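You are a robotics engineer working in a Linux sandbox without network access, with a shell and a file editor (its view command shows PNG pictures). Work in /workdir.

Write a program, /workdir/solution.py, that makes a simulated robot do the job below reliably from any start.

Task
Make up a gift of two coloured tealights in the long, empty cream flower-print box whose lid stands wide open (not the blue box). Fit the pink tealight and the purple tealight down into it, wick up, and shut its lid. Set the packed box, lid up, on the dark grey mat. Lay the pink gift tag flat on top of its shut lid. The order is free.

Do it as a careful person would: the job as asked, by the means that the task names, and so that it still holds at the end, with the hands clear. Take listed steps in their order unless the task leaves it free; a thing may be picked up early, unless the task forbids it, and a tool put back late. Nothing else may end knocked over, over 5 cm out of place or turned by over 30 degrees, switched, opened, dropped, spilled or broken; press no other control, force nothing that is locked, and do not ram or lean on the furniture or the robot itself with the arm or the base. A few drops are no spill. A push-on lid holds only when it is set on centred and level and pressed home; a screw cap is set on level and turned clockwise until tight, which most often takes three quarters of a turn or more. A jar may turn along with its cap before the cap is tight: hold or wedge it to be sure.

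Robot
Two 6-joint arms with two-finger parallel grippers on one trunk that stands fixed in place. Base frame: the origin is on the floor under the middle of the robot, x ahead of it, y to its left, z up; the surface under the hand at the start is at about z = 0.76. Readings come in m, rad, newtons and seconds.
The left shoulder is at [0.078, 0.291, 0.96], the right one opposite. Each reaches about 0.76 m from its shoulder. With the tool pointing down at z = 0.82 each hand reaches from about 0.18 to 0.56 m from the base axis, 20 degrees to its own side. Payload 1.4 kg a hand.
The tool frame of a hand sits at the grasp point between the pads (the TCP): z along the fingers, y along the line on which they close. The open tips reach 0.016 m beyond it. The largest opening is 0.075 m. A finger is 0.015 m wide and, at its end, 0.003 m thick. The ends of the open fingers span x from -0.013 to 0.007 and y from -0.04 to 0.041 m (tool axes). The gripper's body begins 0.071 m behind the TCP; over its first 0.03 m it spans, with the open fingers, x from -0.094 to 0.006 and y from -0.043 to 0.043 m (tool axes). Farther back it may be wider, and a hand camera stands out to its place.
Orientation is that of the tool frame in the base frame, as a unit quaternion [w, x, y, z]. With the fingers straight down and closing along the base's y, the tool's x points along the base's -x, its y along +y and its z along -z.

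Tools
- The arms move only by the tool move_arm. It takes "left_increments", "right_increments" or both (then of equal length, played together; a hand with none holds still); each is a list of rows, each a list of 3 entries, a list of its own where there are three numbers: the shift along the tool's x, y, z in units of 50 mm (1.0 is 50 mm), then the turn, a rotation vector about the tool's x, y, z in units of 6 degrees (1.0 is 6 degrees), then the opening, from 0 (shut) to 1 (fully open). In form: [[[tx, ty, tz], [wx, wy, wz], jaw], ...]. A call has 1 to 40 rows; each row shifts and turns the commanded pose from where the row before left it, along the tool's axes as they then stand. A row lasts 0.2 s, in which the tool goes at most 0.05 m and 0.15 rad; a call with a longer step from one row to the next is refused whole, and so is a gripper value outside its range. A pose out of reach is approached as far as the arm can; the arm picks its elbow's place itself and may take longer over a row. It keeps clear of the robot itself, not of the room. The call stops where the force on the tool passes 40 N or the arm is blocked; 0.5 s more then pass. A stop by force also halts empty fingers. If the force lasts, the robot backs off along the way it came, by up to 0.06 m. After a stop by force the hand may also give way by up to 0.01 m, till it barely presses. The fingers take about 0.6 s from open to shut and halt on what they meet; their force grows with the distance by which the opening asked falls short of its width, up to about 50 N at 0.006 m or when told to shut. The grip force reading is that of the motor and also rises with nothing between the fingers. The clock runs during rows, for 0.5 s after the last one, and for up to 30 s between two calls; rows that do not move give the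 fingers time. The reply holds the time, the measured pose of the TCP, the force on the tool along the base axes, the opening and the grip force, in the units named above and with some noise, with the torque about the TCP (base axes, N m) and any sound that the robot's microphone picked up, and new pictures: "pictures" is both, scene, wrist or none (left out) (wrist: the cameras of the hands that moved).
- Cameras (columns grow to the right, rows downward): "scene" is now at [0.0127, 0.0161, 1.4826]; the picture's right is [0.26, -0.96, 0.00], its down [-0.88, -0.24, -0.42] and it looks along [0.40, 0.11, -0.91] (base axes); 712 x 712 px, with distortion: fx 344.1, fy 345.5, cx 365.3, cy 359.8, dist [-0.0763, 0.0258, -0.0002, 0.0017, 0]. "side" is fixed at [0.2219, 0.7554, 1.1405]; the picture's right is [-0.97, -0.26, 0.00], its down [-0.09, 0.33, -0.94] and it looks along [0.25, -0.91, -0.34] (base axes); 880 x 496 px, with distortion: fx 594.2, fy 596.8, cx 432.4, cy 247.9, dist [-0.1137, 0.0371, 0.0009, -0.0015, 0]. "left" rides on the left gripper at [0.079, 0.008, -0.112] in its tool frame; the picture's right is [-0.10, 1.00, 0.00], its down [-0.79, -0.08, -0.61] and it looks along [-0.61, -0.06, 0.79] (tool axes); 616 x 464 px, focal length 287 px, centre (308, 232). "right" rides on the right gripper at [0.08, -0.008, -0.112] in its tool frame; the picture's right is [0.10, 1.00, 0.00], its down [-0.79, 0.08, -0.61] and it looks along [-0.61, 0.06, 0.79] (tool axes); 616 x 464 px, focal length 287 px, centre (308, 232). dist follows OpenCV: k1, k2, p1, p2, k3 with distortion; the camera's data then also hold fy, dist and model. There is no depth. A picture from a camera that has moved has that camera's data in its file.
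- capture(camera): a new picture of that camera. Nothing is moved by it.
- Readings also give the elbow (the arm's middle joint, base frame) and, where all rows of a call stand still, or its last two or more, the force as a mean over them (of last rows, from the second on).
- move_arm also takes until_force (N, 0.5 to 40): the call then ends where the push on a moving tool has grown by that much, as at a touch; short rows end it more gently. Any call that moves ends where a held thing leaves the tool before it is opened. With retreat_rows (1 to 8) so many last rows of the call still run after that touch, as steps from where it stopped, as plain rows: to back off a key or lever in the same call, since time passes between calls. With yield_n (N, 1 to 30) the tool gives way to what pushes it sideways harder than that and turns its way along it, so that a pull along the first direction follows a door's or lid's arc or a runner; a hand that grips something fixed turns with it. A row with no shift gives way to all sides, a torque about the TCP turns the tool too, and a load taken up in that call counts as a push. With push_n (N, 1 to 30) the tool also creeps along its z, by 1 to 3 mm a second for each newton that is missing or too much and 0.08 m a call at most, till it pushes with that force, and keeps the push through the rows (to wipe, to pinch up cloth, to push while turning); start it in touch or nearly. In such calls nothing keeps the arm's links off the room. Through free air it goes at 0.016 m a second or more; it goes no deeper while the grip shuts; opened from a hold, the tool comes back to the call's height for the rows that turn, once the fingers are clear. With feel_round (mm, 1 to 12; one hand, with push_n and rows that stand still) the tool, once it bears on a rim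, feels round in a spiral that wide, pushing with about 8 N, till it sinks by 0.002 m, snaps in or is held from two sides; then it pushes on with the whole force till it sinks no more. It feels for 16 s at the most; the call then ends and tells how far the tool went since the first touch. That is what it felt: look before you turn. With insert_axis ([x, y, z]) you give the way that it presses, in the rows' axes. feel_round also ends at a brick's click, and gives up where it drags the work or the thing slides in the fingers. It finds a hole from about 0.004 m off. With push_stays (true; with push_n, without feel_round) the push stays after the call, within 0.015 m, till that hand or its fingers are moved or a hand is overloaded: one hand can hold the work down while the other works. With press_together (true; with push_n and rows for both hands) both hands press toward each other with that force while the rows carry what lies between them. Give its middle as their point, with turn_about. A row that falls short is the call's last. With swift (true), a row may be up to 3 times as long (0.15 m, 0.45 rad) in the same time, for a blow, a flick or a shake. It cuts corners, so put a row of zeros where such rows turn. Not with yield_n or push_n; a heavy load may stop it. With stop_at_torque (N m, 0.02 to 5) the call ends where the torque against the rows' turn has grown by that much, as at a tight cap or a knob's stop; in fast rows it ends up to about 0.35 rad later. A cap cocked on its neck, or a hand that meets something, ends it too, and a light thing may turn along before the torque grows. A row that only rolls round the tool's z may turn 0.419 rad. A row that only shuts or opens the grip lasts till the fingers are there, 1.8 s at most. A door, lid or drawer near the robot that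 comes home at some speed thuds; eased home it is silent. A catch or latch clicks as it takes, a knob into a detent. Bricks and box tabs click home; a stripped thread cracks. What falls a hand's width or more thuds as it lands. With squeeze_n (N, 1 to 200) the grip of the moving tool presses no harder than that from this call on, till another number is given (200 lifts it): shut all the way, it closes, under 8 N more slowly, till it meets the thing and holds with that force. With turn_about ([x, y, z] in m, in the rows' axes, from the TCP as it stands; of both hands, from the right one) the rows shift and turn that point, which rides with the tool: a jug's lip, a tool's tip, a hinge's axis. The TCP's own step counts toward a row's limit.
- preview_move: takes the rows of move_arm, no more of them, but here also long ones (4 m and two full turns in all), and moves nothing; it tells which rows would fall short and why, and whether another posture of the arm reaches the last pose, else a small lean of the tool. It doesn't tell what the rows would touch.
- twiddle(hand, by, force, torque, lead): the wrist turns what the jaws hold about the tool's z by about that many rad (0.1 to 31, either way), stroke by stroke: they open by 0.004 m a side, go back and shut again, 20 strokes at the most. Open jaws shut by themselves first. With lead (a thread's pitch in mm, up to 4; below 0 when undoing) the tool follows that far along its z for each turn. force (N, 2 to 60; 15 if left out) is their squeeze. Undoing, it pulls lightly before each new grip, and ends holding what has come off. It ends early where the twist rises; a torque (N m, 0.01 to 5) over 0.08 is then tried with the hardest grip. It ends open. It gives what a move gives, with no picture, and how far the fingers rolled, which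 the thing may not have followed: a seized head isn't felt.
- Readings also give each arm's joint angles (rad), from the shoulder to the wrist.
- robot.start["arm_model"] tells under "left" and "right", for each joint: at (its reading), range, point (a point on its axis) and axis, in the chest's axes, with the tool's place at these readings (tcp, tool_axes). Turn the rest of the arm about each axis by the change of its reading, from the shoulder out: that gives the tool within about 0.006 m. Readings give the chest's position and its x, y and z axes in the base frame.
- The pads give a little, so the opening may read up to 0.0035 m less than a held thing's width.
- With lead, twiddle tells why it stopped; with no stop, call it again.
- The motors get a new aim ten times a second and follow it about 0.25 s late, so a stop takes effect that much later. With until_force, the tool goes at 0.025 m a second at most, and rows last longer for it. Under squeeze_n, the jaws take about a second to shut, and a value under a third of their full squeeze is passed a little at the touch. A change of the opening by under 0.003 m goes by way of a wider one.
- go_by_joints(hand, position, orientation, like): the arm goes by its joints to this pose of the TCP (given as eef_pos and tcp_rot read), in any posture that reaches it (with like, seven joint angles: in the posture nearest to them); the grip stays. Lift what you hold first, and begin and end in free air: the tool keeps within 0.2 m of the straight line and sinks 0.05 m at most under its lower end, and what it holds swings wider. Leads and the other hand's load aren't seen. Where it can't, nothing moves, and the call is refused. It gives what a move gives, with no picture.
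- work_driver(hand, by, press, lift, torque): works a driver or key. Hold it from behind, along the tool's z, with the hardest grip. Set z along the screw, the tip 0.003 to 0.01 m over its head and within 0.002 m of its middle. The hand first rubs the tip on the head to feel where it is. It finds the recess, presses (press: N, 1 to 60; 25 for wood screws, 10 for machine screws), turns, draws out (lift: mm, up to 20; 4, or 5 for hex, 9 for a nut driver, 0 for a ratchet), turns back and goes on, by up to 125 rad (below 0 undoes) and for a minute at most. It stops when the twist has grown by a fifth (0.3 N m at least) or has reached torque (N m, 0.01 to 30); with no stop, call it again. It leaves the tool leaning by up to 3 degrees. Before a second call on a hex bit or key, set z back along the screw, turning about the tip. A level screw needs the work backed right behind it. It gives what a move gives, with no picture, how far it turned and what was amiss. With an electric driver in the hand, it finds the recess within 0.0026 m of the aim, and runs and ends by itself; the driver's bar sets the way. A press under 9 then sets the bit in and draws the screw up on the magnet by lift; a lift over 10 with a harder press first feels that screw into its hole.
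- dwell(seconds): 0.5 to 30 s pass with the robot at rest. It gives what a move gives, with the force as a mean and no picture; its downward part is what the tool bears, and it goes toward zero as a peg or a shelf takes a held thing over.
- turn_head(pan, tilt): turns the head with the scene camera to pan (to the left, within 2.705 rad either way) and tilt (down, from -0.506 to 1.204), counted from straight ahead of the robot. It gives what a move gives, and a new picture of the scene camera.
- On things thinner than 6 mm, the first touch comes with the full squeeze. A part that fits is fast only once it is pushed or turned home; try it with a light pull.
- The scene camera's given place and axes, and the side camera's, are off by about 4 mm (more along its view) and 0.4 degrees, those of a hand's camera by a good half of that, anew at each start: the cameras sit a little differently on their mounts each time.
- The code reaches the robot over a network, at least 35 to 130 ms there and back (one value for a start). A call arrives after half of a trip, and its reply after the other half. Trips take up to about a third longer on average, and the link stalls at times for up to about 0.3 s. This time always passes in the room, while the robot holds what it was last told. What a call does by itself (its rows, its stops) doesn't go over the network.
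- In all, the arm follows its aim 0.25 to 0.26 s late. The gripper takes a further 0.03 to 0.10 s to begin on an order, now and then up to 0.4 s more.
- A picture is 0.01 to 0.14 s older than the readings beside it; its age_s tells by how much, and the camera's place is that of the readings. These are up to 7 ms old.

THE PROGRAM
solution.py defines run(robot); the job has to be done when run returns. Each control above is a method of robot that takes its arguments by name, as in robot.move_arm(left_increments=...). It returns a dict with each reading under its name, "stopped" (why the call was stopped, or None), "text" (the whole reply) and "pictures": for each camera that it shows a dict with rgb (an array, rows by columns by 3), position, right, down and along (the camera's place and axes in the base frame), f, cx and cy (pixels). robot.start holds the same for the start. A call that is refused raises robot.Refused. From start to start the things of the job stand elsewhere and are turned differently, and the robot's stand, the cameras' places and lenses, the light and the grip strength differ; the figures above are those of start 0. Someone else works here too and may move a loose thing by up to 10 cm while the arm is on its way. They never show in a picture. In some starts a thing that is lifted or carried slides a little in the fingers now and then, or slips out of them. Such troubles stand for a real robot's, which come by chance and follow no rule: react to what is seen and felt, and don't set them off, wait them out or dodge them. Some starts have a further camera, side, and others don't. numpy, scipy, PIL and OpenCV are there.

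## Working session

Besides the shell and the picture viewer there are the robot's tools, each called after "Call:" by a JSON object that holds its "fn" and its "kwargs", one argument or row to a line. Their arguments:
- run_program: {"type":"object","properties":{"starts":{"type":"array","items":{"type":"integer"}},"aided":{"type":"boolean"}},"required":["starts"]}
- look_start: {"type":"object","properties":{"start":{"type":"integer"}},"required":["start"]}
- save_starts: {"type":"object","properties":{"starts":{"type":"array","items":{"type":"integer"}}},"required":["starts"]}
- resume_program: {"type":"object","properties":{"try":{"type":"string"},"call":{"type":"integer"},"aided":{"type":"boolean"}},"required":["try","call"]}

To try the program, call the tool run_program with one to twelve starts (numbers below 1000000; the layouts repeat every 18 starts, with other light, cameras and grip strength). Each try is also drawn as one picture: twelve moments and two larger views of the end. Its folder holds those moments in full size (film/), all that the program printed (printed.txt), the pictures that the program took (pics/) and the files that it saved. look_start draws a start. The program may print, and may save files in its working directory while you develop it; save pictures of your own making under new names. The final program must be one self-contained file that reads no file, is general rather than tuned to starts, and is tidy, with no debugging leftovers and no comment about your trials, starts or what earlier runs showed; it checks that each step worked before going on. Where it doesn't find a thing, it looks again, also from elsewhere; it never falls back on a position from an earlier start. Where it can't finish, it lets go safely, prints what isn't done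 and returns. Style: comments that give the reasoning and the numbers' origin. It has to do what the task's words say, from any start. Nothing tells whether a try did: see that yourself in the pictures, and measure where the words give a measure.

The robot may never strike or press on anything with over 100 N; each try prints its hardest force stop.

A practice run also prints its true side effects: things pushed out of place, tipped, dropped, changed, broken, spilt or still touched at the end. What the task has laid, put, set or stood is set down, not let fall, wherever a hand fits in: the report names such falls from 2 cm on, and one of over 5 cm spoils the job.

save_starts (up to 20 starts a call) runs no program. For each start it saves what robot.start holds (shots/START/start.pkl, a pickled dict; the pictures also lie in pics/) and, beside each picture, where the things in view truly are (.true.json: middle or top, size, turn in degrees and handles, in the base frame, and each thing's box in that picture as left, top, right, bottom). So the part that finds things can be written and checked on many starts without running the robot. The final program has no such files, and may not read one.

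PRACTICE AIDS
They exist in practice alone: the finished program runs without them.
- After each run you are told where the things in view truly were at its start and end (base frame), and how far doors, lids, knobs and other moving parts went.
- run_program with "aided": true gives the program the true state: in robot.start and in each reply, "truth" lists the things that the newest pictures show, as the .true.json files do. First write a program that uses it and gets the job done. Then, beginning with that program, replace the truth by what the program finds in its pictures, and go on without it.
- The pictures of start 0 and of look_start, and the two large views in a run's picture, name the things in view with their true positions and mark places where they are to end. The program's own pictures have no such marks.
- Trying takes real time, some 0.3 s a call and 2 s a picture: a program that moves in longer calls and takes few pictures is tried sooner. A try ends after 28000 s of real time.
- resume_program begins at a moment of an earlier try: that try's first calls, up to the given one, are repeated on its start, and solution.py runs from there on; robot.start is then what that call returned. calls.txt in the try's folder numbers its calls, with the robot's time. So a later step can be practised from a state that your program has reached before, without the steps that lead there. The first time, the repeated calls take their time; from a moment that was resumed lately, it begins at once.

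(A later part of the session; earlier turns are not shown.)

```bash
cd /workdir && cat src/d_job.py
```

```text
# ---------------------------------------------------------------------------------------------
# The job
# ---------------------------------------------------------------------------------------------

HEAD_POSES = ((0, 1.05), (0.45, 1.05), (-0.45, 1.05), (0, 1.2), (0, 0.85))      # pan, tilt
# A search's score for the right thing and for its best rival on the desk lie either side of these.
LEAST_SCORE = {"mat": 0.57, "box": 0.68, "tag": 0.82, "pink": 0.72, "purple": 0.76}
MOST_SURPRISE = 25      # chi-squared; six degrees of freedom pass it once in three thousand
CARRY_HEIGHT = 0.032    # over the flat things on the desk, and low enough for a slip to do no harm
EMPTY_HEIGHT = 0.08     # over the open lid
OPEN_ANGLES = (110, 122, 134)       # degrees at which an open lid may stay once it has swung


def is_good(fit):
    """A thing in its place shows three quarters of its edges or more; one elsewhere, up to a half."""
    return fit.support >= 0.65 and fit.surprise < MOST_SURPRISE


def best_fit(world, view, name):
    """In a hand's picture edges are sought close by, and also as far off as the belief allows.

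    That is at least 20 pixels, some 10 mm. The box's parallel edges are easily confused, so there
    the next best matches are tried too, until one leaves no doubt.
    """
    if view.q is None:
        schedules = [(3, 2, 2, 1.5)] + [(12, 5, 3, 2, 1.5)] * (name == "mat")
        return best_of(world.fit(view, name, reaches) for reaches in schedules)
    far = 20 if name == "fingers" else int(np.clip(3.5 * world.blur(view, name), 20, 90))
    fits = [world.fit(view, name, (6, 4, 3, 2.5))]
    for rank in range(5 if name == "box" else 1):
        fits.append(world.fit(view, name, (far, 9, 5, 3, 2.5), rank))
        if is_good(best_of(fits)) and best_of(fits).support > 0.85:
            break
    return best_of(fits)


def bold(fit):
    """With more freedom, wrong edges are met more easily; such a fit has to be clearly better."""
    return fit._replace(support=fit.support - 0.15)


def best_of(fits):
    return max(fits, key=lambda fit: (is_good(fit), fit.support))


class Job:
    def __init__(self, robot):
        self.robot = robot
        self.arms = {side: Arm(robot, side) for side in SIDES}
        self.world = World()
        self.calibrated = False
        self.missing = THINGS   # what the last survey did not find
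        self.packed = {}        # the tealights seen to sit in the box: their poses in its frame
        self.grip = None        # by which the held thing was taken
        self.origin = None      # the tool's pose there, and the height of the thing's foot
        self.tried = []         # the hands and grips that have failed since the last good carry
        self.bench = None       # where the open box was set down to be packed
        self.overview = None    # the last picture of the whole desk

    # ----- moving

    def tool(self, side):
        return self.world.tool(side, self.arms[side].q)

    def held(self, side):
        return next((name for name, holder in self.world.holder.items() if holder == side), None)

    def line(self, side, *tools, step, pressing=False):
        """Take the tool straight through these true poses, by step a row."""
        tools = [self.tool(side), *tools]
        path = [self.world.readings(side, tool)[0]
                for a, b in zip(tools, tools[1:]) for tool in between(a, b, step)]
        try:
            self.arms[side].follow(np.clip(path, JOINT_LOW + 0.02, JOINT_HIGH - 0.02), pressing)
        finally:        # also where it is cut short: what has slipped lies under the hand
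            self.world.note_posture(side, self.arms[side].q)

    def travel(self, side, goal):
        """Swing the joints evenly to the goal; rise over what is in the way and swerve round the chest."""
        world, name, start = self.world, self.held(side), self.tool(side)
        points, floor, step = hand_points(self.arms[side].jaw * FULL_OPENING), EMPTY_HEIGHT, 0.04
        if name:
            points = np.vstack([hand_points(self.arms[side].opening),
                                apply(world.hold(name), thing_points(name, world.lid))])
            floor, step = CARRY_HEIGHT, 0.02
        first, last = self.arms[side].q, world.readings(side, goal)[0]
        tools, detours = [], []
        for t in np.linspace(0, 1, 2 + int(np.abs(last - first).max() / (2 * step))):
            tool = world.tool(side, first + (last - first) * t)
            tool[2, 3] = start[2, 3] + (goal[2, 3] - start[2, 3]) * t
            detour = Z * max(0, TABLE + floor - apply(tool, points)[:, 2].min())
            for _ in range(40):     # 12 mm is the arm's error in motion; body_gap has its own on top
                there = shifted(tool, detour)
                cramped = (plate_gap(apply(there, points)) < 0.012
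                           or body_gap(side, world.readings(side, there)[0]) < 0.03)
                if not cramped and world.gap(apply(there, points)) > 0.012:
                    break
                detour = detour + (X if cramped else Z) * 0.005
            tools.append(tool)
            detours.append(detour)
        # A detour also holds for its neighbours, so that the line between two poses cuts no corner.
        tools = [shifted(tool, np.max(detours[max(0, k - 1):k + 2], axis=0)) for k, tool in enumerate(tools)]
        self.line(side, *tools, goal, step=step)

    def park(self, side):
        """Out to its side and 0.2 m over the desk, an arm hides nothing and is clear of the other."""
        swing = SIDES[side] * 70 * DEG
        tool = hand_pose(apply(pose(shoulder(side), Z * swing), X * 0.27), swing, 0)
        if np.linalg.norm(self.tool(side)[:3, 3] - tool[:3, 3]) > 0.03:
            self.travel(side, tool)

    def use(self, side):
        for other in SIDES:
            if other != side:
                self.park(other)

    # ----- seeing

    def hand_view(self, side):
        """A still row lets the arm come to rest, since the picture is older than the readings."""
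        arm = self.arms[side]
        reply = arm.send([[[0, 0, 0], [0, 0, 0], arm.jaw]], pictures="wrist")
        self.world.note_posture(side, arm.q)
        self.world.let_lid_swing()
        return View(side, reply["pictures"][side], arm.q, arm.opening)

    def believe(self, fit):
        """Take a thing's edges into the belief if they are where the belief allows."""
        if is_good(fit):
            self.world = fit.world
        return is_good(fit)

    def refit(self, view, name):
        return self.believe(best_fit(self.world, view, name))

    def lid_fits(self, view, angles):
        """The box fitted with its lid starting from each of these angles, in degrees."""
        for angle in angles:
            world = self.world.fork()
            world.set_lid(angle * DEG)
            yield best_fit(world, view, "box")

    def sightings(self, view, name, centre, reach, least, heading=None):
        """Fits at the places that a search proposes, each as if the thing had been put there anew."""
        camera = self.world.camera(view)
        foot = self.world.thing(name)[2, 3] if name in self.world.anchor else TABLE + PAD / 2
        for score, place in search(view, camera, name, centre, reach, foot, self.world.lid, heading):
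            if score > least:
                # The search took the height for granted, so slide along the ray to the right one.
                rise = self.world.resting(name, place)[2, 3] - foot
                place[:3, 3] += (place[:3, 3] - camera[:3, 3]) * rise / (foot - camera[2, 3])
                yield best_fit(self.world.supposing(name, place), view, name)

    def locate(self, view, name):
        """Seek a thing where it was, within the 10 cm by which someone may have moved it, and anywhere."""
        # Other round things come near the wax's score where it is overexposed, or seen aslant by a hand.
        least = LEAST_SCORE[name] + 0.18 * (name in LIGHTS and (view.burnt or view.q is not None))
        if name in self.world.anchor:
            place, stay = self.world.thing(name), best_fit(self.world, view, name)
            # A place that was seen yields only to a clearly better one; a mere guess has to be clear itself.
            fits = [bold(stay) if self.world.is_guessed(name) else stay._replace(support=stay.support + 0.15)]
            if stay.support < 0.85 or not is_good(stay):
                # Mat and box may hide each other by half, and close by they have no rivals.
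                share = 0.55 if name in ("mat", "box") else 1
                fits += self.sightings(view, name, place[:2, 3], 0.13, share * least, yaw_of(place))
                fits += [best_fit(self.world.supposing(name, place), view, name)] * (name == "mat")
            if self.believe(best_of(fits)):
                return True
        return any(map(self.believe, self.sightings(view, name, (0.42, 0), 0.62, least)))

    def loosen(self, name, shift, foot=None):
        """Allow for what a touch may have done to a thing, which still lies level on its support."""
        place = self.world.thing(name)
        place = pose((*place[:2, 3], place[2, 3] if foot is None else foot), Z * yaw_of(place))
        self.world.put(name, place, [shift, shift, 0.0007, 0.005, 0.005, shift / 0.08, 0.1])

    def suppose(self, name, shift=(0, 0, 0)):
        """Take a thing to have come to rest somewhere about here, until a picture tells more."""
        self.world = self.world.supposing(name, shifted(self.world.thing(name), shift))

    def see_held(self, view, name):
        """Between flat pads a thing can slide and pivot, but not move along their line."""
        hold, side = self.world.hold(name), self.world.holder[name]
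        closing, fits = np.abs(hold[1, :3]), []
        for slid in (1, 4):
            shift = slid * np.array([0.0015, 0.0015, 0.0025]) * (1 - closing) + 0.0005
            self.world.put(name, hold, [*shift, *(0.02 + slid * 0.06 * closing), 0.1], holder=side)
            fit = best_fit(self.world, view, name)
            fits.append(bold(fit) if slid > 1 and name == "box" else fit)
            if not is_good(fit) and name == "box" and self.lid_open():
                fits += map(bold, self.lid_fits(view, OPEN_ANGLES))
            fit = best_of(fits)
            if self.believe(fit) or fit.seen < 10:      # wholly hidden, it is taken to sit as before
                return True
        if name != "box" or fit.support <= 0.5:
            return False
        self.world = fit.world      # in its own shade, the box shows little more than half of its edges
        return True

    def see_others(self, view, skip):
        """Things seen by the way refine the arm's errors; a wrong match would spoil them, so be strict."""
        for name in THINGS:
            if name != skip and self.world.holder.get(name, "") is None and self.world.blur(view, name) < 8:
                fit = best_fit(self.world, view, name)
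                if fit.seen >= 25 and fit.support > 0.8 and fit.surprise < 15:
                    self.world = fit.world

    def see_wanted(self, view, name, roughly):
        """A small shift is simply followed; a lid may have swung, and a fallen thing may lie aslant."""
        before = self.world.thing(name)
        fits = [best_fit(self.world, view, name)]
        if not is_good(fits[-1]):
            self.loosen(name, 0.005)
            fits.append(best_fit(self.world, view, name))
        if not is_good(fits[-1]) and name == "box" and self.lid_open():
            fits += map(bold, self.lid_fits(view, OPEN_ANGLES))
        if not is_good(fits[-1]) and name not in ("mat", "box"):
            self.world.put(name, before, (0.005, 0.005, 0.005, 0.2, 0.2, 0.1, 0))
            fits.append(best_fit(self.world, view, name))
        fit = best_of(fits)
        found = self.believe(fit) or (roughly and (fit.support > 0.5 or fit.seen < 20))
        return found and distance(before, self.world.thing(name)) < 0.015

    def look(self, side, wanted=None, roughly=False):
        """Update all that the hand's camera shows. The wanted thing must be there, and not have moved.

        Where its rough place will do, it is enough that the picture does not speak against it.
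        """
        view, name = self.hand_view(side), self.held(side)
        if name and not self.see_held(view, name):
            raise Setback(f"the {name} is not seen in the hand")
        self.see_others(view, skip=wanted)
        if wanted and not self.see_wanted(view, wanted, roughly):
            raise Setback(f"the {wanted} is not where it was")
        return view

    def desk_views(self):
        """Pictures of the desk: from the head turned several ways, then from each hand."""
        for pan, tilt in HEAD_POSES:
            view = View("scene", self.robot.turn_head(pan=pan, tilt=tilt)["pictures"]["scene"])
            if (pan, tilt) == HEAD_POSES[0]:
                self.overview = view
            yield view
        for side, sign in SIDES.items():
            for swing, (out, lean) in itertools.product((25, -15, -50), ((0.3, 0), (0.42, 25))):
                tip = apply(pose(shoulder(side), Z * sign * swing * DEG), (out, 0, 0.03))
                self.travel(side, hand_pose(tip, sign * swing * DEG, lean * DEG))
                yield self.hand_view(side)
            self.park(side)

    def survey(self):
        """With both arms out of the way, find everything that is not packed."""
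        for side in SIDES:
            self.park(side)
        self.missing = [name for name in THINGS if name not in self.packed]
        for view in self.desk_views():
            for _ in range(2):      # a thing that is found explains what it hides of the others
                self.missing = [name for name in self.missing if not self.locate(view, name)]
            if not self.missing:
                return
        raise Setback("not found: " + ", ".join(self.missing))

    def doubt(self):
        """Forget what was learnt of arms and cameras, and keep only roughly where the things are."""
        old, self.world, self.calibrated = self.world, World(self.world.lid), False
        for name in THINGS:
            if name in old.anchor:
                self.world = self.world.supposing(name, old.thing(name))

    def calibrate(self, side):
        """The open fingers show the camera's mount, and the level mat shows the joints' offsets.

        Three postures as unlike as can be tell the offsets apart. Until then the hand may be
        0.03 m off, so it keeps well over the desk.
        """
        self.use(side)
        self.arms[side].jaw = 1.0
        for name in ("mat", "tag"):
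            options = viewpoints(self.world, side, self.world.thing(name)[:3, 3], 0.1)
            if options:
                break
        visited, views = [self.arms[side].q], []
        while options and len(views) < 3:
            if len(visited) > len(views) + 3:
                raise Setback(f"the {name} is not where it was")
< truncated lines 287-318 >
...en the fingers")
        arm.lost = False
        self.grip, self.origin, lifted = grip, (self.tool(side), self.world.thing(name)[2, 3]), over(0.034)
        hold = inverse(self.tool(side)) @ self.world.thing(name) @ tool @ inverse(grip.tool)
        hold[1, 3] = inverse(grip.tool)[1, 3]           # the closing jaws have centred it
        self.world.put(name, hold, [0] * 7, holder=side)
        self.line(side, lifted, step=0.007)
        self.look(side)

    def settle(self, side, tool):
        """Correct a small error while nothing touches; under 1.5 mm the friction makes it a lottery."""
        for _ in range(2):
            error = inverse(self.tool(side)) @ tool
            if np.linalg.norm(error[:3, 3]) > 0.0015 or np.linalg.norm(turn_of(error)) > 1 * DEG:
                self.line(side, tool, step=0.003)

    def release(self, side, foot):
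        """Open a little and draw back: from a tealight along the tilted fingers, else straight up.

        Rising costs reach, so a stretched arm is also drawn in till it has 10 mm to spare.
        """
        name = self.held(side)
        self.loosen(name, 0.003, foot)
        self.arms[side].grip(self.grip.release)
        tool = self.tool(side)
        clear = shifted(tool, (-tool[:3, 2] if name in LIGHTS else Z) * 0.05)
        self.line(side, self.world.tool(side, self.world.readings(side, clear, reserve=0.01)[0]), step=0.01)

    def levelled(self, side, tool):
        """The held thing there, but as level as the arm allows: a tilted tealight that slips may turn over."""
        hold = self.world.hold(self.held(side))
        level = pose((tool @ hold)[:3, 3], Z * yaw_of(tool @ hold)) @ inverse(hold)
        ways = [level, *between(level, tool, 0.03)]
        return next((way for way in ways if strain(self.world, side, way) < 1), tool)

    def put(self, side, name, goals):
        """Aim the thing, not the hand: each look shows anew how it sits in the fingers."""
        goal = best_put(self.world, side, name, self.grip._replace(tool=inverse(self.world.hold(name))), goals)[1]
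        if goal is None:
            raise Setback(f"the {name} cannot be put down as it is held")
        fine = name in LIGHTS and goal.parent == "box"      # box and tag hide much of what they go on

        def at(shift):
            return shifted(place_of(self.world, goal)[0], shift) @ inverse(self.world.hold(name))

        over = at(place_of(self.world, goal)[1])
        if fine:
            self.travel(side, self.levelled(side, over))
        self.travel(side, over)
        self.look(side, goal.parent, roughly=not fine)
        near = Z * (NEAR_HEIGHT if name in LIGHTS else 0.01)    # a tealight's goal is 15 mm under the rim
        self.line(side, at(near + Z * 0.006), at(near), step=0.006)
        self.look(side, "box" if fine else None)
        self.settle(side, at(near))
        self.line(side, at(-Z * (0 if fine else 0.001)), step=0.003, pressing=True)
        self.release(side, place_of(self.world, goal)[0][2, 3])
        if goal.parent:
            self.loosen(goal.parent, 0.002)

    def carry(self, name, goals):
        """Carry a thing to the best of the goals and tell by which hand; or to a stop on the way."""
        # One failure may be chance. After more, other grips and the other hand get their turn.
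        takes = [(cost + sum(side == hand and 0.5 + np.allclose(tool, way) for hand, way in self.tried[1:]),
                  side, grip, tool) for cost, side, grip, tool in takes_for(self.world, name)]
        take = direct = best_carry(self.world, name, takes, goals)[1]
        if direct is None:
            take, goals = self.plan_stop(name, takes, goals)
        _, side, grip, tool = take
        self.tried.append((side, tool))
        self.take(side, name, grip, tool)
        self.put(side, name, goals)
        self.tried = []
        return side if direct else None

    def bare_places(self, name):
        """Forty places on the bare desk, near the middle, with room for the fingers round the thing."""
        headings = [0] if name in LIGHTS else range(0, 360 if name == "box" else 180, 30)
        places = [pose((x, y, TABLE), Z * heading * DEG) for x in np.arange(0.24, 0.47, 0.04)
                  for y in np.arange(-0.28, 0.41, 0.04) for heading in headings]
        points = thing_points(name, self.world.lid)
        room = self.overview.room(self.world.camera(self.overview), np.array([apply(p, points) for p in places]))
        places = [place for place, least in zip(places, room.min(axis=1)) if least > 0.022]
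        return sorted(places, key=lambda place: distance(place, pose((0.32, 0, 0))))[:40]

    def set_aside(self, name):
        self.carry(name, desk_goals(name, self.bare_places(name)))

    def plan_stop(self, name, takes, goals):
        """The take and the goals for a stop from where a hand can bring the thing to its goals."""
        best = math.inf, None, None
        for place in self.bare_places(name):
            stops = desk_goals(name, [place])
            cost, take = best_carry(self.world, name, takes, stops)
            if cost < best[0]:
                future = self.world.fork()
                future.put(name, place, [0] * 7)
                cost += best_carry(future, name, takes_for(future, name), goals)[0]
            if cost < best[0]:
                best = cost, take, stops
        if best[1] is None:
            raise Setback(f"no hand can bring the {name} to its place")
        return best[1:]

    def free_hands(self):
        """Set a held thing back where it was taken, open the jaws a little and rise."""
        for side, arm in self.arms.items():
            name = self.held(side)
            if name and self.is_held(side):
                tool, foot = self.origin
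                self.travel(side, shifted(tool, Z * 0.03))
                self.line(side, shifted(tool, -Z * 0.001), step=0.004, pressing=True)
                self.release(side, foot)
            elif name:      # it has slipped out and lies somewhere below
                self.suppose(name)
            if arm.jaw == 0:
                arm.grip(arm.opening + 0.012)

    def is_held(self, side):
        arm = self.arms[side]
        arm.grip(0)
        return not arm.lost and abs(arm.opening - self.grip.width) < 0.004

    # ----- the steps

    def lid_open(self):
        return self.world.lid != 0

    def in_frame(self, parent, name):
        return inverse(self.world.thing(parent)) @ self.world.thing(name)

    def box_is_set(self):
        """Its middle is well inside the mat, whose half width is 0.05 m, and it stands level."""
        box = self.in_frame("mat", "box")
        return math.hypot(*box[:2, 3]) < 0.03 and tilt_of(box) < 4 * DEG

    def tag_is_laid(self):
        """Its middle is over the inner half of the lid, at the lid's height, and it lies flat."""
        tag = self.in_frame("box", "tag")
        return (abs(tag[0, 3]) < 0.04 and abs(tag[1, 3]) < 0.01 and abs(tag[2, 3] - HINGE[2]) < 0.006
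                and tilt_of(tag) < 6 * DEG)

    def set_box(self):
        """On the mat; but where that is too near the chest for the work, the open box goes to the desk."""
        lights = [name for name in LIGHTS if name not in self.packed]
        goals = box_goals(self.world, mat_goals(self.world.thing("mat")), lights + ["tag"])
        if not goals and self.lid_open():
            goals = box_goals(self.world, desk_goals("box", self.bare_places("box")), lights)
        if not goals and distance(self.world.thing("tag"), self.world.thing("mat")) < 0.12:
            self.set_aside("tag")       # it lies in the box's way
        elif not goals:
            raise Setback("there is no place for the box where the hands can work")
        elif self.carry("box", goals):
            self.bench = self.world.thing("box")

    def inspect(self, *names):
        """Note which of these tealights sit flat on the box's floor.

        Seen aslant over the front wall, one that rides high shows out of line with the walls.
        """
        box, options = self.world.thing("box"), []
        for side in SIDES:
            for q, tool in viewpoints(self.world, side, box[:3, 3], 0.075):
                eye = apply(inverse(box) @ tool, HAND_BALLS[0, :3])
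                cost = np.linalg.norm(eye - (0, 0.1, 0.14)) + 0.02 * np.linalg.norm(q - self.arms[side].q)
                options.append((cost, side, tool))
        if not options:
            raise Setback("no hand can look into the box")
        _, side, tool = min(options, key=lambda option: option[0])
        self.use(side)
        self.arms[side].jaw = 1.0
        self.travel(side, tool)
        for name in names:
            self.world.forget(name)
            self.packed.pop(name, None)
        view = self.look(side, "box")
        box = self.world.thing("box")
        for name in names:
            score, place = search(view, self.world.camera(view), name, box[:2, 3], 0.09, box[2, 3] + WALL, 0)[0]
            self.world.put(name, place, (0.005, 0.003, 0.004, 0.1, 0.1, 0, 0))
            if score < 0.4 or not self.refit(view, name):
                self.world.forget(name)
                continue
            light = self.in_frame("box", name)
            # Within the walls and level on the floor; lying on a wall, that side would be 19 mm higher.
            if np.all(np.abs(light[:3, 3]) < (0.066, 0.005, 0.005)) and tilt_of(light) < 10 * DEG:
                self.packed[name] = light
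                self.world.forget(name)

    def pack(self, name):
        if np.all(np.abs(self.in_frame("box", name)[:2, 3]) < np.array(BOX[:2]) / 2):
            self.inspect(name)      # it has slipped into the box, perhaps well
            if name not in self.world.anchor:
                return
        landings = [LANDING, -LANDING]
        for other in self.packed.values():      # a tealight and a finger's room from the other one
            landings = [x for x in (other[0, 3] + 2 * LANDING, other[0, 3] - 2 * LANDING) if abs(x) < 0.05]
            landings = landings or [-math.copysign(0.05, other[0, 3])]
        if self.carry(name, light_goals(landings, (0, 0.002, 0.004))):
            self.inspect(name, *self.packed)

    def shut_lid(self):
        """One fingertip swings the lid over and presses it home; the other passes before the box."""
        _, side, tool = best_lid_hand(self.world)
        if side is None:
            raise Setback("no hand reaches the lid")
        arm = self.arms[side]

        def at(shift):
            return self.world.thing("box") @ shifted(tool, shift)

        self.use(side)
        arm.jaw = 1.0
        self.travel(side, at(LID_PATH[0]))
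        self.look(side, "box")
        self.settle(side, at(LID_PATH[0]))
        self.line(side, at(LID_PATH[1]), step=0.008)
        arm.heard = ""
        self.line(side, *map(at, LID_PATH[2:]), step=0.004, pressing=True)
        if "click" not in arm.heard:
            self.line(side, at(LID_PATH[-1] - Z * 0.004), step=0.002, pressing=True)
        self.line(side, at(LID_PATH[-1] + Z * 0.06), step=0.01)
        # A lid that has not caught may stand anywhere; the angle that fits the picture best tells.
        angles = [0] if "click" in arm.heard else range(0, 136, 15)
        self.loosen("box", 0.004)
        self.world = best_of(self.lid_fits(self.hand_view(side), angles)).world
        self.loosen("box", 0.002)

    def draw_tag_out(self):
        """The fingertips press on it by 2 mm, some 3 N. It follows them for two thirds of the way."""
        side, tool, shift = best_draw(self.world)
        tool = inverse(self.world.thing("tag")) @ tool

        def at(offset):
            return shifted(self.world.thing("tag") @ tool, offset)

        self.use(side)
        self.arms[side].jaw = DRAW_OPENING / FULL_OPENING
        self.travel(side, at(shift + Z * LOOK_HEIGHT))
        self.look(side, "tag")
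        self.line(side, at(Z * 0.012), step=0.01)
        self.line(side, at(-Z * 0.002), at(1.5 * shift - Z * 0.002), step=0.005, pressing=True)
        self.line(side, at(1.5 * shift + Z * 0.03), step=0.01)
        self.suppose("tag", shift)

    def lay_tag(self):
        """A tag that was moved or has slipped out may lie where no grip fits, or lean on the box.

        Leaning by over 15 degrees across its width, it slips under the lower fingertip.
        """
        tag, free = self.world.thing("tag"), takes_for(self.world, "tag")
        if tag[2, 3] > TABLE + MAT[2] - 0.002 and (not free or abs(tag[2, 1]) > math.sin(15 * DEG)):
            self.set_aside("box")
            self.suppose("tag")
            self.survey()
            self.set_aside("tag")
        elif not free:
            self.draw_tag_out()
        elif side := self.carry("tag", tag_goals()):
            self.look(side, "tag")

    def to_do(self):
        """What is still to be done, in order: (words, step)."""
        missing = [name for name in THINGS
                   if name in self.missing or not (name in self.world.anchor or name in self.packed)]
        if missing:
            return [("finding the " + ", ".join(missing), self.survey)]
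        at_hand = self.bench is not None and distance(self.bench, self.world.thing("box")) < 0.02
        steps = [("bringing the open box within reach", self.set_box, at_hand or not self.lid_open())]
        steps += [(f"packing the {name} tealight", lambda name=name: self.pack(name), name in self.packed)
                  for name in LIGHTS]
        steps += [("shutting the lid", self.shut_lid, not self.lid_open()),
                  ("setting the box on the mat", self.set_box, self.box_is_set()),
                  ("laying the tag on the lid", self.lay_tag, self.tag_is_laid())]
        return [(words, step) for words, step, done in steps if not done]


def run(robot):
    job = Job(robot)
    setbacks = 0
    for _ in range(40):
        try:
            job.free_hands()
            if setbacks == 3:       # three in a row are no chance, so the belief is at fault
                job.doubt()
            job.survey()
            if not job.calibrated:
                for side in SIDES:
                    job.calibrate(side)
                job.calibrated = True
                job.survey()
            steps = job.to_do()
            if not steps:
                print("The gift is made up.")
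                return
            steps[0][1]()
            setbacks = 0
        except Slip as slip:
            print("Looking afresh:", slip)
            job.tried, setbacks = [], 0
        except (Setback, robot.Refused) as setback:
            print("Looking afresh:", setback)
            setbacks += 1
            if setbacks == 6:
                break
    for step in (job.free_hands, lambda: job.park("left"), lambda: job.park("right")):
        try:
            step()
        except (Setback, robot.Refused) as setback:
            print("While letting go:", setback)
    print("Not done:", "; ".join(words for words, _ in job.to_do()))
```

```bash
cd /workdir && cat dev/seq.py && cat dev/mont.py && ls runs/063_start1025/pics | grep png | tr '\n' ' ' && sed -n 1,140p runs/063_start1025/calls.txt | cut -c1-150
```

```text
import cv2,glob,json,numpy as np,sys
rows=[]
for d in sys.argv[1:]:
    ims=[]
    for f in sorted(glob.glob(f'runs/{d}/pics/*_scene.png'))[2:]:
        j=json.load(open(f[:-4]+'.json'))
        if abs(j['right'][0])>0.1 or abs(j['along'][2]+0.867)>0.03: continue
        p=np.array([0.37,0.03,0.775])-np.array(j['position'])
        u=j['cx']+j['f']*p@j['right']/(p@j['along']); v=j['cy']+j['f']*p@j['down']/(p@j['along'])
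        c=cv2.imread(f)[int(v)-80:int(v)+85,int(u)-115:int(u)+135]
        c=cv2.resize(c,None,fx=0.8,fy=0.8,interpolation=cv2.INTER_AREA)
        cv2.putText(c,d[9:]+' '+f.split('/')[-1][:3],(3,12),0,0.4,(0,0,255),1); ims.append(c)
    ims=ims[-9:]
    rows.append(np.hstack(ims+[ims[0]*0]*(9-len(ims))))
cv2.imwrite('v/m.png',np.vstack(rows))
import cv2,sys,numpy as np
out,cols,scale=sys.argv[1],int(sys.argv[2]),float(sys.argv[3])
ims=[]
for f in sys.argv[4:]:
    i=cv2.imread(f);i=cv2.resize(i,None,fx=scale,fy=scale,interpolation=cv2.INTER_AREA if scale<1 else cv2.INTER_CUBIC)
    cv2.putText(i,f.split('/')[-1][:-4],(3,12),0,0.45,(0,255,255),1);ims.append(i)
H=max(i.shape[0] for i in ims);W=max(i.shape[1] for i in ims)
R=(len(ims)+cols-1)//cols
M=np.zeros((H*R,W*cols,3),np.uint8)
for k,i in enumerate(ims): M[k//cols*H:k//cols*H+i.shape[0],k%cols*W:k%cols*W+i.shape[1]]=i
cv2.imwrite(out,M)
000_left.png 000_right.png 000_scene.png 000_side.png 004_scene.png 009_left.png 013_left.png 016_left.png 021_right.png 025_right.png 028_right.png 031_scene.png 034_right.png 036_right.png 043_right.png 047_right.png 049_right.png 058_scene.png 060_right.png 063_right.png 067_right.png 072_right.png 075_right.png 081_right.png 083_scene.png 085_left.png 087_left.png 090_scene.png 092_left.png 094_left.png 101_left.png 105_left.png 107_left.png 114_left.png 116_scene.png 118_right.png 121_scene.png 123_right.png 127_left.png 129_left.png 135_left.png 139_left.png 147_scene.png 149_right.png 153_left.png 155_left.png 161_left.png 170_scene.png 172_right.png 174_scene.png 176_right.png 185_scene.png 186_scene.png 187_scene.png 188_scene.png 189_scene.png 191_left.png 193_left.png 195_left.png 199_right.png 201_scene.png 203_right.png 205_scene.png 206_scene.png 207_scene.png 208_scene.png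 209_scene.png 211_left.png 213_left.png 215_left.png 218_left.png 220_left.png 222_left.png 226_right.png 228_right.png 230_right.png 232_right.png 235_right.png 237_right.png 239_scene.png 240_scene.png 241_scene.png 242_scene.png 243_scene.png 245_left.png 247_left.png 249_left.png 251_left.png 254_left.png 256_left.png 259_right.png 262_right.png 264_right.png 268_left.png 272_left.png 274_left.png 276_scene.png 277_scene.png 278_scene.png 279_scene.png 280_scene.png 282_left.png 284_left.png 286_left.png 288_left.png 290_left.png 293_left.png 296_right.png 298_right.png 300_right.png 305_left.png 308_left.png 310_left.png 313_right.png 317_right.png 319_right.png 321_right.png 323_scene.png 324_scene.png 325_scene.png 326_scene.png 327_scene.png 329_left.png 331_left.png 333_left.png 337_right.png 339_right.png 1 5.4 s move_arm
2 10.0 s move_arm
3 11.1 s turn_head
4 22.4 s move_arm
5 27.8 s move_arm
6 28.5 s move_arm
7 37.5 s move_arm
8 40.3 s move_arm
9 41.0 s move_arm
10 47.8 s move_arm
11 48.5 s move_arm
12 55.9 s move_arm
13 62.3 s move_arm
14 63.1 s move_arm
15 72.5 s move_arm
16 74.7 s move_arm
17 75.4 s move_arm
18 81.1 s move_arm
19 81.8 s move_arm
20 88.6 s move_arm
21 89.6 s turn_head
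22 98.6 s move_arm
23 99.4 s move_arm
24 101.2 s move_arm
25 102.0 s move_arm
26 103.0 s move_arm
27 103.8 s move_arm
28 105.3 s move_arm
29 107.7 s move_arm
30 109.2 s move_arm
31 110.0 s move_arm
32 118.9 s move_arm
33 121.4 s move_arm
34 122.2 s move_arm
35 124.3 s move_arm
36 125.0 s move_arm
37 126.3 s move_arm
38 127.6 s move_arm
39 129.4 s move_arm
40 131.1 s move_arm
41 139.8 s move_arm
42 142.3 s move_arm
43 143.4 s turn_head
44 149.0 s move_arm
45 149.7 s move_arm
46 151.5 s move_arm
47 152.2 s move_arm
48 154.0 s move_arm
49 156.9 s move_arm
50 158.7 s move_arm
51 159.4 s move_arm
52 168.4 s move_arm
53 169.9 s move_arm
54 174.9 s move_arm
55 175.6 s move_arm
56 177.5 s move_arm
57 178.3 s move_arm
58 181.0 s move_arm
59 182.7 s move_arm
60 184.5 s move_arm
61 187.3 s move_arm
62 188.1 s move_arm
63 194.8 s move_arm
64 195.9 s turn_head
65 201.7 s move_arm
66 202.5 s move_arm
67 204.2 s move_arm
68 205.0 s move_arm
69 210.6 s move_arm
70 211.6 s turn_head
71 218.8 s move_arm
72 219.5 s move_arm
73 221.0 s move_arm
74 221.7 s move_arm
75 223.2 s move_arm
76 224.0 s move_arm
77 225.4 s move_arm
78 228.5 s move_arm
79 230.5 s move_arm
80 231.2 s move_arm
81 238.4 s move_arm
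82 242.0 s move_arm
83 242.7 s move_arm
84 244.3 s move_arm
85 245.1 s move_arm
86 246.6 s move_arm
87 248.5 s move_arm
88 250.2 s move_arm
89 251.8 s move_arm
90 254.5 s move_arm
91 255.2 s move_arm
92 263.1 s move_arm
93 264.1 s turn_head
94 270.5 s move_arm
95 271.2 s move_arm
96 278.2 s move_arm
97 279.2 s turn_head
98 285.6 s move_arm
99 286.4 s move_arm
100 293.1 s move_arm
101 301.0 s move_arm
102 301.8 s move_arm
103 303.7 s move_arm
104 304.4 s move_arm
105 306.1 s move_arm
106 306.9 s move_arm
107 308.4 s move_arm
108 311.2 s move_arm
109 312.8 s move_arm
110 313.5 s move_arm
111 318.7 s move_arm
112 322.2 s move_arm
113 323.0 s move_arm
114 327.2 s move_arm
115 330.7 s move_arm
116 332.7 s move_arm
117 334.4 s move_arm
118 336.0 s move_arm
119 343.2 s move_arm
120 344.2 s turn_head
121 351.0 s move_arm
122 351.7 s move_arm
123 358.5 s move_arm
124 365.7 s move_arm
125 366.5 s move_arm
126 368.6 s move_arm
127 369.4 s move_arm
128 372.0 s move_arm
129 372.9 s move_arm
130 374.4 s move_arm
131 377.1 s move_arm
132 378.7 s move_arm
133 379.5 s move_arm
134 381.5 s move_arm
135 383.1 s move_arm
136 385.5 s move_arm
137 387.2 s move_arm
138 388.0 s move_arm
139 388.7 s go_by_joints
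140 396.1 s move_arm
```

View /workdir/runs/063_start1025/film.png

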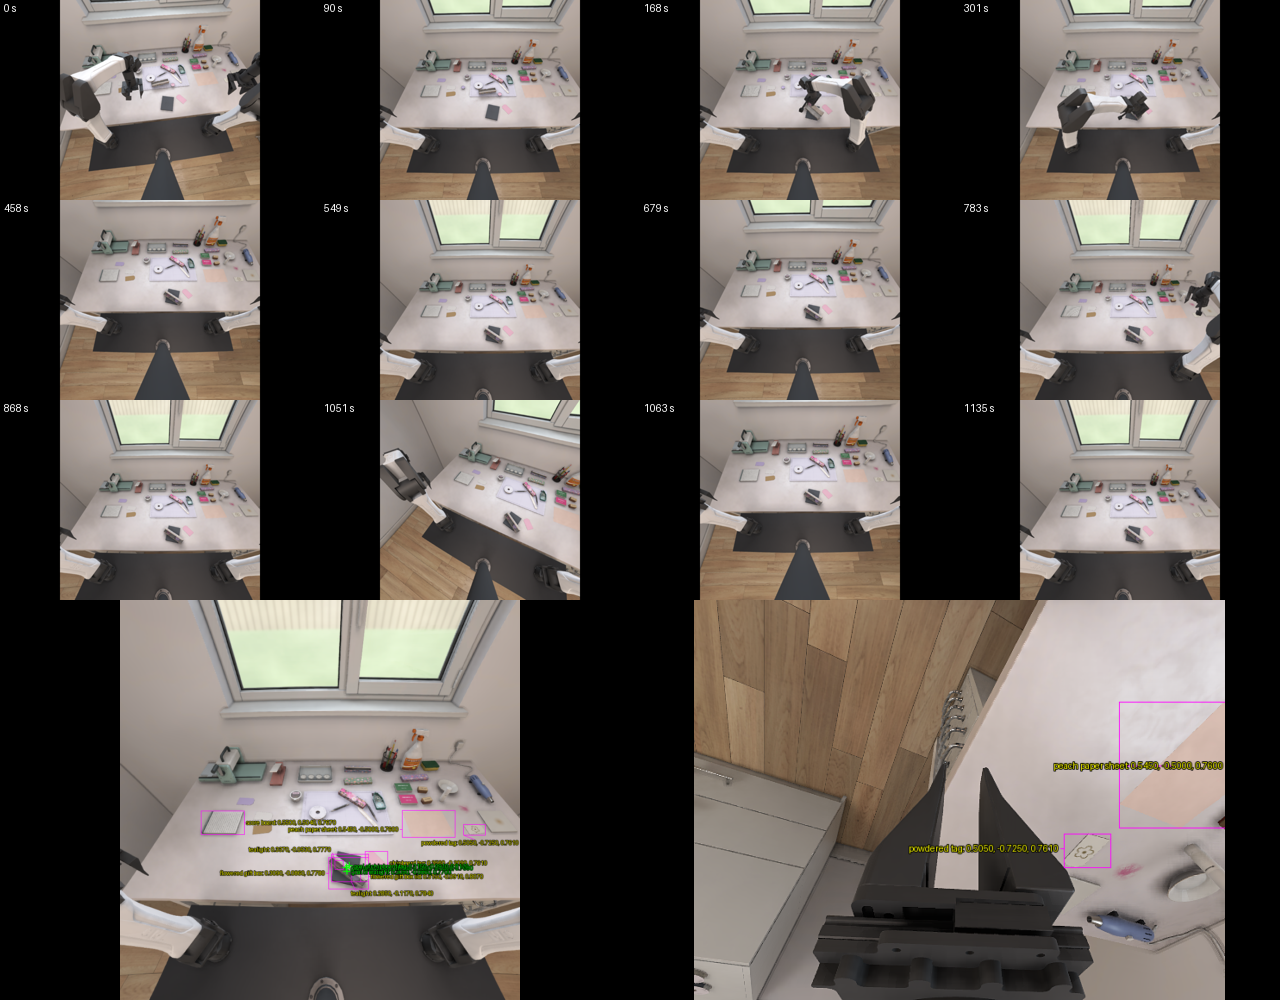

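```bash
cd /workdir && P=runs/063_start1025/pics && python3 dev/mont.py v/m.png 4 0.62 $P/085_left.png $P/087_left.png $P/092_left.png $P/094_left.png $P/101_left.png $P/105_left.png $P/107_left.png $P/114_left.png $P/118_right.png $P/123_right.png $P/127_left.png $P/129_left.png $P/135_left.png $P/139_left.png $P/149_right.png $P/153_left.png $P/155_left.png $P/161_left.png $P/172_right.png $P/176_right.png; sed -n 138,175p runs/063_start1025/calls.txt | tr '\n' ';'
```

```text
138 388.0 s move_arm;139 388.7 s go_by_joints;140 396.1 s move_arm;141 397.2 s turn_head;142 403.7 s move_arm;143 404.5 s move_arm;144 411.0 s move_arm;145 412.1 s turn_head;146 418.4 s move_arm;147 419.1 s move_arm;148 420.4 s move_arm;149 421.3 s move_arm;150 423.1 s move_arm;151 429.0 s move_arm;152 431.8 s move_arm;153 432.6 s go_by_joints;154 439.0 s move_arm;155 440.0 s turn_head;156 446.4 s turn_head;157 452.3 s turn_head;158 457.7 s turn_head;159 462.8 s turn_head;160 469.9 s move_arm;161 470.7 s move_arm;162 476.9 s move_arm;163 477.7 s move_arm;164 484.4 s move_arm;165 485.1 s move_arm;166 494.6 s move_arm;167 500.3 s move_arm;168 501.1 s move_arm;169 508.7 s move_arm;170 509.9 s turn_head;171 516.4 s move_arm;172 517.1 s move_arm;173 525.3 s move_arm;174 526.3 s turn_head;175 532.5 s turn_head;
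```

View /workdir/v/m.png

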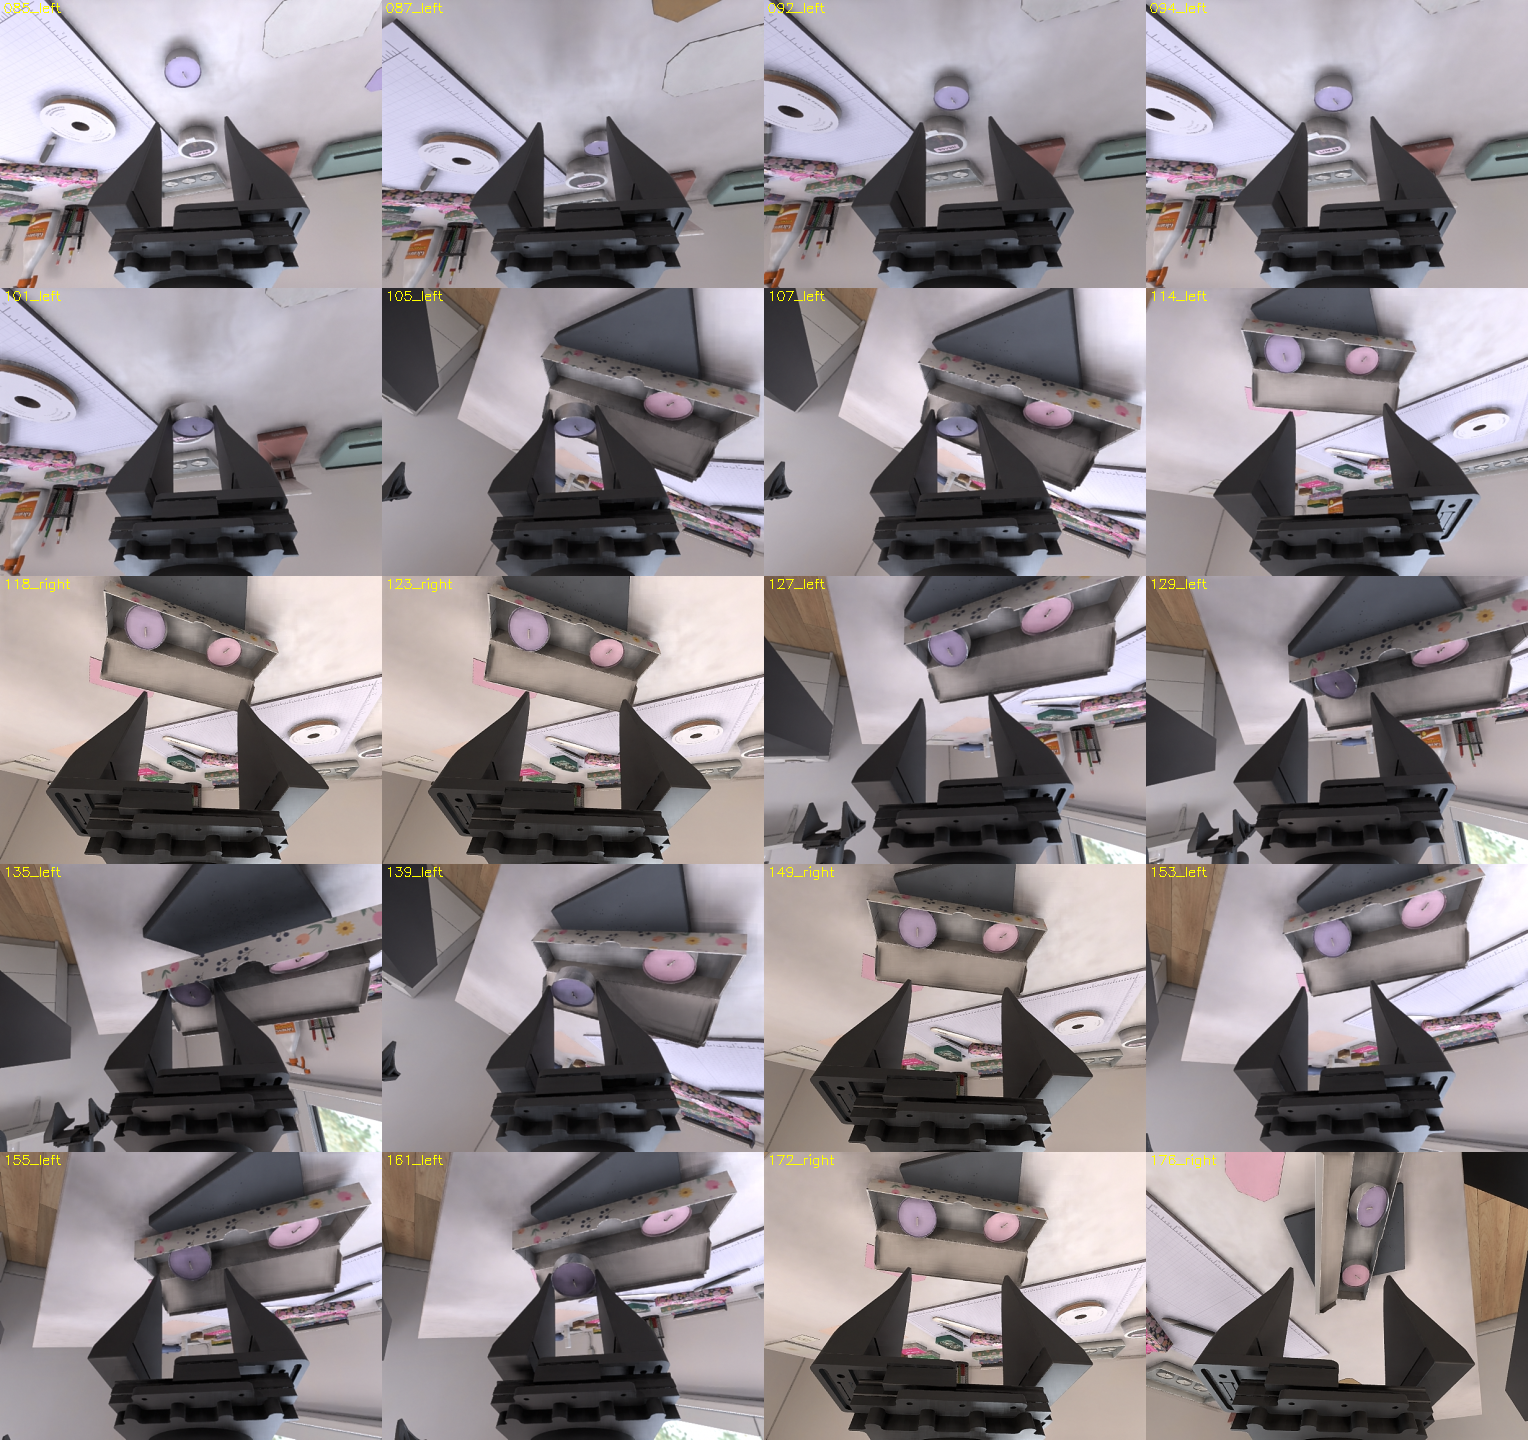

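```bash
cd /workdir && cat dev/tail.py && cat build.sh && sed -n 283,322p src/d_job.py
```

```text
# ===== DEV LOGGING (not part of the final program)
import pickle, time, traceback, builtins
np.set_printoptions(precision=1, suppress=True, linewidth=220)
_OUT = open('out.txt', 'w'); _LOG = []; _ST = {'t': 0, 'n': 0, 'truth': None, 'job': None}
def _say(*a): _OUT.write(' '.join(map(str, a)) + '\n'); _OUT.flush()
def print(*a): builtins.print(*a); _say('PRINT', *a)
class _Robot:
    def __init__(s, r): s.r = r; s.start = r.start; s.Refused = r.Refused
    def __getattr__(s, k):
        def f(**kw):
            o = getattr(s.r, k)(**kw); _ST['n'] += 1; _ST['t'] = o.get('t', _ST['t']); _ST['o'] = o
            if o.get('pictures'): _ST['truth'] = o.get('truth')
            if o.get('heard') or o.get('stopped'): _say('   !!', _ST['n'], o.get('heard'), o.get('stopped'))
            for l in o.get('text', '').split('\n'):
                if not l.startswith(('left_', 'right_', 'chest', 't:', 'head', 'left joints', 'right joints', 'picture')) and l.strip(): _say('   TEXT', _ST['n'], l[:250])
            return o
        return f
def _wrap(cls, name, before=None, after=None):
    f = getattr(cls, name)
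    def g(s, *a, **k):
        b = before(s, *a, **k) if before else None
        r = f(s, *a, **k)
        if after: after(s, r, b, *a, **k)
        return r
    setattr(cls, name, g)
for _n in ('survey', 'calibrate', 'set_box', 'pack', 'inspect', 'shut_lid', 'lay_tag', 'release', 'plan_stop'):
    _wrap(Job, _n, lambda s, *a, _n=_n, **k: _say(f"== {_n} {[x for x in a if isinstance(x,str)]} call {_ST['n']} t={_ST['t']:.0f}"))
_wrap(Job, 'take', lambda s, side, name, grip, tool: _say(f"== take {side} {name} lean {math.degrees(math.acos(-grip.tool[2,2])):.0f} at {grip.tool[:3,3]*1000} call {_ST['n']}"))
_wrap(Job, 'put', lambda s, side, name, goals: _say(f"== put {side} {name} call {_ST['n']}"))
def _line(s, r, b, side, *tools, **k):
    T = s.tool(side); G = tools[-1]
    _say(f"   {_ST['n']} line {side[0]} to {G[:3,3]*1000} err {(T[:3,3]-G[:3,3])*1000} rot {turn_of(T@inverse(G))/DEG} f {_ST['o'][side+'_ft_force']} w {s.arms[side].opening}")
_wrap(Job, 'line', None, _line)
_wrap(Arm, 'grip', lambda s, *a, **k: forward(s.side, s.q), lambda s, r, b, *a, **k: _say(f"   {_ST['n']} grip {a} -> {s.opening} moved {(forward(s.side, s.q) - b)[:3,3]*1000} f {_ST['o'][s.side+'_ft_force']}"))
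def _truth(name, near):
    n = {'mat': 'piercing mat', 'box': 'flowered gift box', 'tag': 'chipboard tag'}.get(name, 'tealight')
    c = [t for t in _ST['truth'] or [] if t['name'] == n and 'centre' in t]
    if not c: return ''
    t = min(c, key=lambda t: np.linalg.norm(np.array(t['centre'][:2]) - near[:2, 3]))
    return f"truth-est {(np.r_[t['centre'][:2], t['foot_top_z'][0]] - near[:3,3])*1000} tilt {t.get('tilt')}"
_best_fit = best_fit
def best_fit(s, view, name):
    r = _best_fit(s, view, name)
    r.seen >= 10 and _say(f"      fit {_ST['n']} {view.camera} {name} {r.support:.2f}/{r.seen} s{r.surprise:.0f}" + ('' if name == 'fingers' else
      f" d {(r.world.thing(name)[:3,3]-s.thing(name)[:3,3])*1000} at {r.world.thing(name)[:3,3]*1000} tilt {tilt_of(r.world.thing(name))/DEG:.1f}" + (f" yaw {yaw_of(r.world.thing(name))/DEG:.1f}" if name not in LIGHTS else '') + (f" lid {r.world.lid/DEG:.0f}" if name == 'box' else '') + ' ' + _truth(name, r.world.thing(name))) + ('' if is_good(r) else ' BAD'))
    return r
_search = search
def search(view, cam, kind, *a, **k):
    r = _search(view, cam, kind, *a, **k); _say(f"      search {kind}", *[f"{s:.2f}@{p[0,3]:.3f},{p[1,3]:.3f}" for s, p in r]); return r
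def _keep(s, r, b, *a, **k): _LOG.append((_ST['n'], r.camera, r.q, r.opening, s.world.fork().__dict__, dict(s.packed), _ST['truth']))
_wrap(Job, 'hand_view', None, _keep)
_wrap(Job, 'inspect', None, lambda s, r, b, *a: _say('   packed', {k: (v[:3, 3] * 1000, round(tilt_of(v) / DEG, 1)) for k, v in s.packed.items()}))
_run = run
def run(robot):
    t0 = time.process_time()
    try: _run(_Robot(robot))
    except Exception: _say(traceback.format_exc()); raise
    finally: _say(f"END t={_ST['t']:.0f} cpu={time.process_time()-t0:.0f}"); pickle.dump(_LOG, open('worlds.pkl', 'wb'))
#!/bin/sh
cd /workdir; cat src/a_geometry.py src/b_vision.py src/c_motion.py src/d_job.py > solution.py
[ "$1" = final ] || cat dev/tail.py >> solution.py
python3 -m py_compile solution.py && wc -l solution.py
        visited, views = [self.arms[side].q], []
        while options and len(views) < 3:
            if len(visited) > len(views) + 3:
                raise Setback(f"the {name} is not where it was")
            q, tool = max(options, key=lambda option: min(np.linalg.norm(option[0] - q) for q in visited))
            visited.append(q)
            self.travel(side, tool)
            view = self.hand_view(side)
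            if self.refit(view, name):
                self.see_others(view, skip=name)
                views.append(view)
        # The dark fingers show best where the mat is not behind them.
        for view in sorted(views, key=lambda view: -best_fit(self.world, view, "fingers").support)[:1]:
            self.refit(view, "fingers")

    # ----- handling

    def take(self, side, name, grip, tool):
        """Look twice on the way down, since the thing may be moved until the last moment."""
        arm = self.arms[side]

        def over(height):
            return shifted(self.world.thing(name) @ tool, Z * height)

        self.use(side)
        arm.jaw = grip.opening / FULL_OPENING
        self.travel(side, over(LOOK_HEIGHT))
        self.look(side, name)
        self.line(side, over(NEAR_HEIGHT), step=0.01)
        self.look(side, name)
        self.settle(side, over(NEAR_HEIGHT))
        self.line(side, over(-grip.press), step=0.005, pressing=grip.press > 0)
        arm.grip(0, squeeze_n=grip.squeeze)
        if abs(arm.opening - grip.width) > 0.004:       # the pads give by up to 3.5 mm
            self.suppose(name)
            raise Setback(f"the {name} is not between the fingers")
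        arm.lost = False
        self.grip, self.origin, lifted = grip, (self.tool(side), self.world.thing(name)[2, 3]), over(0.034)
        hold = inverse(self.tool(side)) @ self.world.thing(name) @ tool @ inverse(grip.tool)
        hold[1, 3] = inverse(grip.tool)[1, 3]           # the closing jaws have centred it
```

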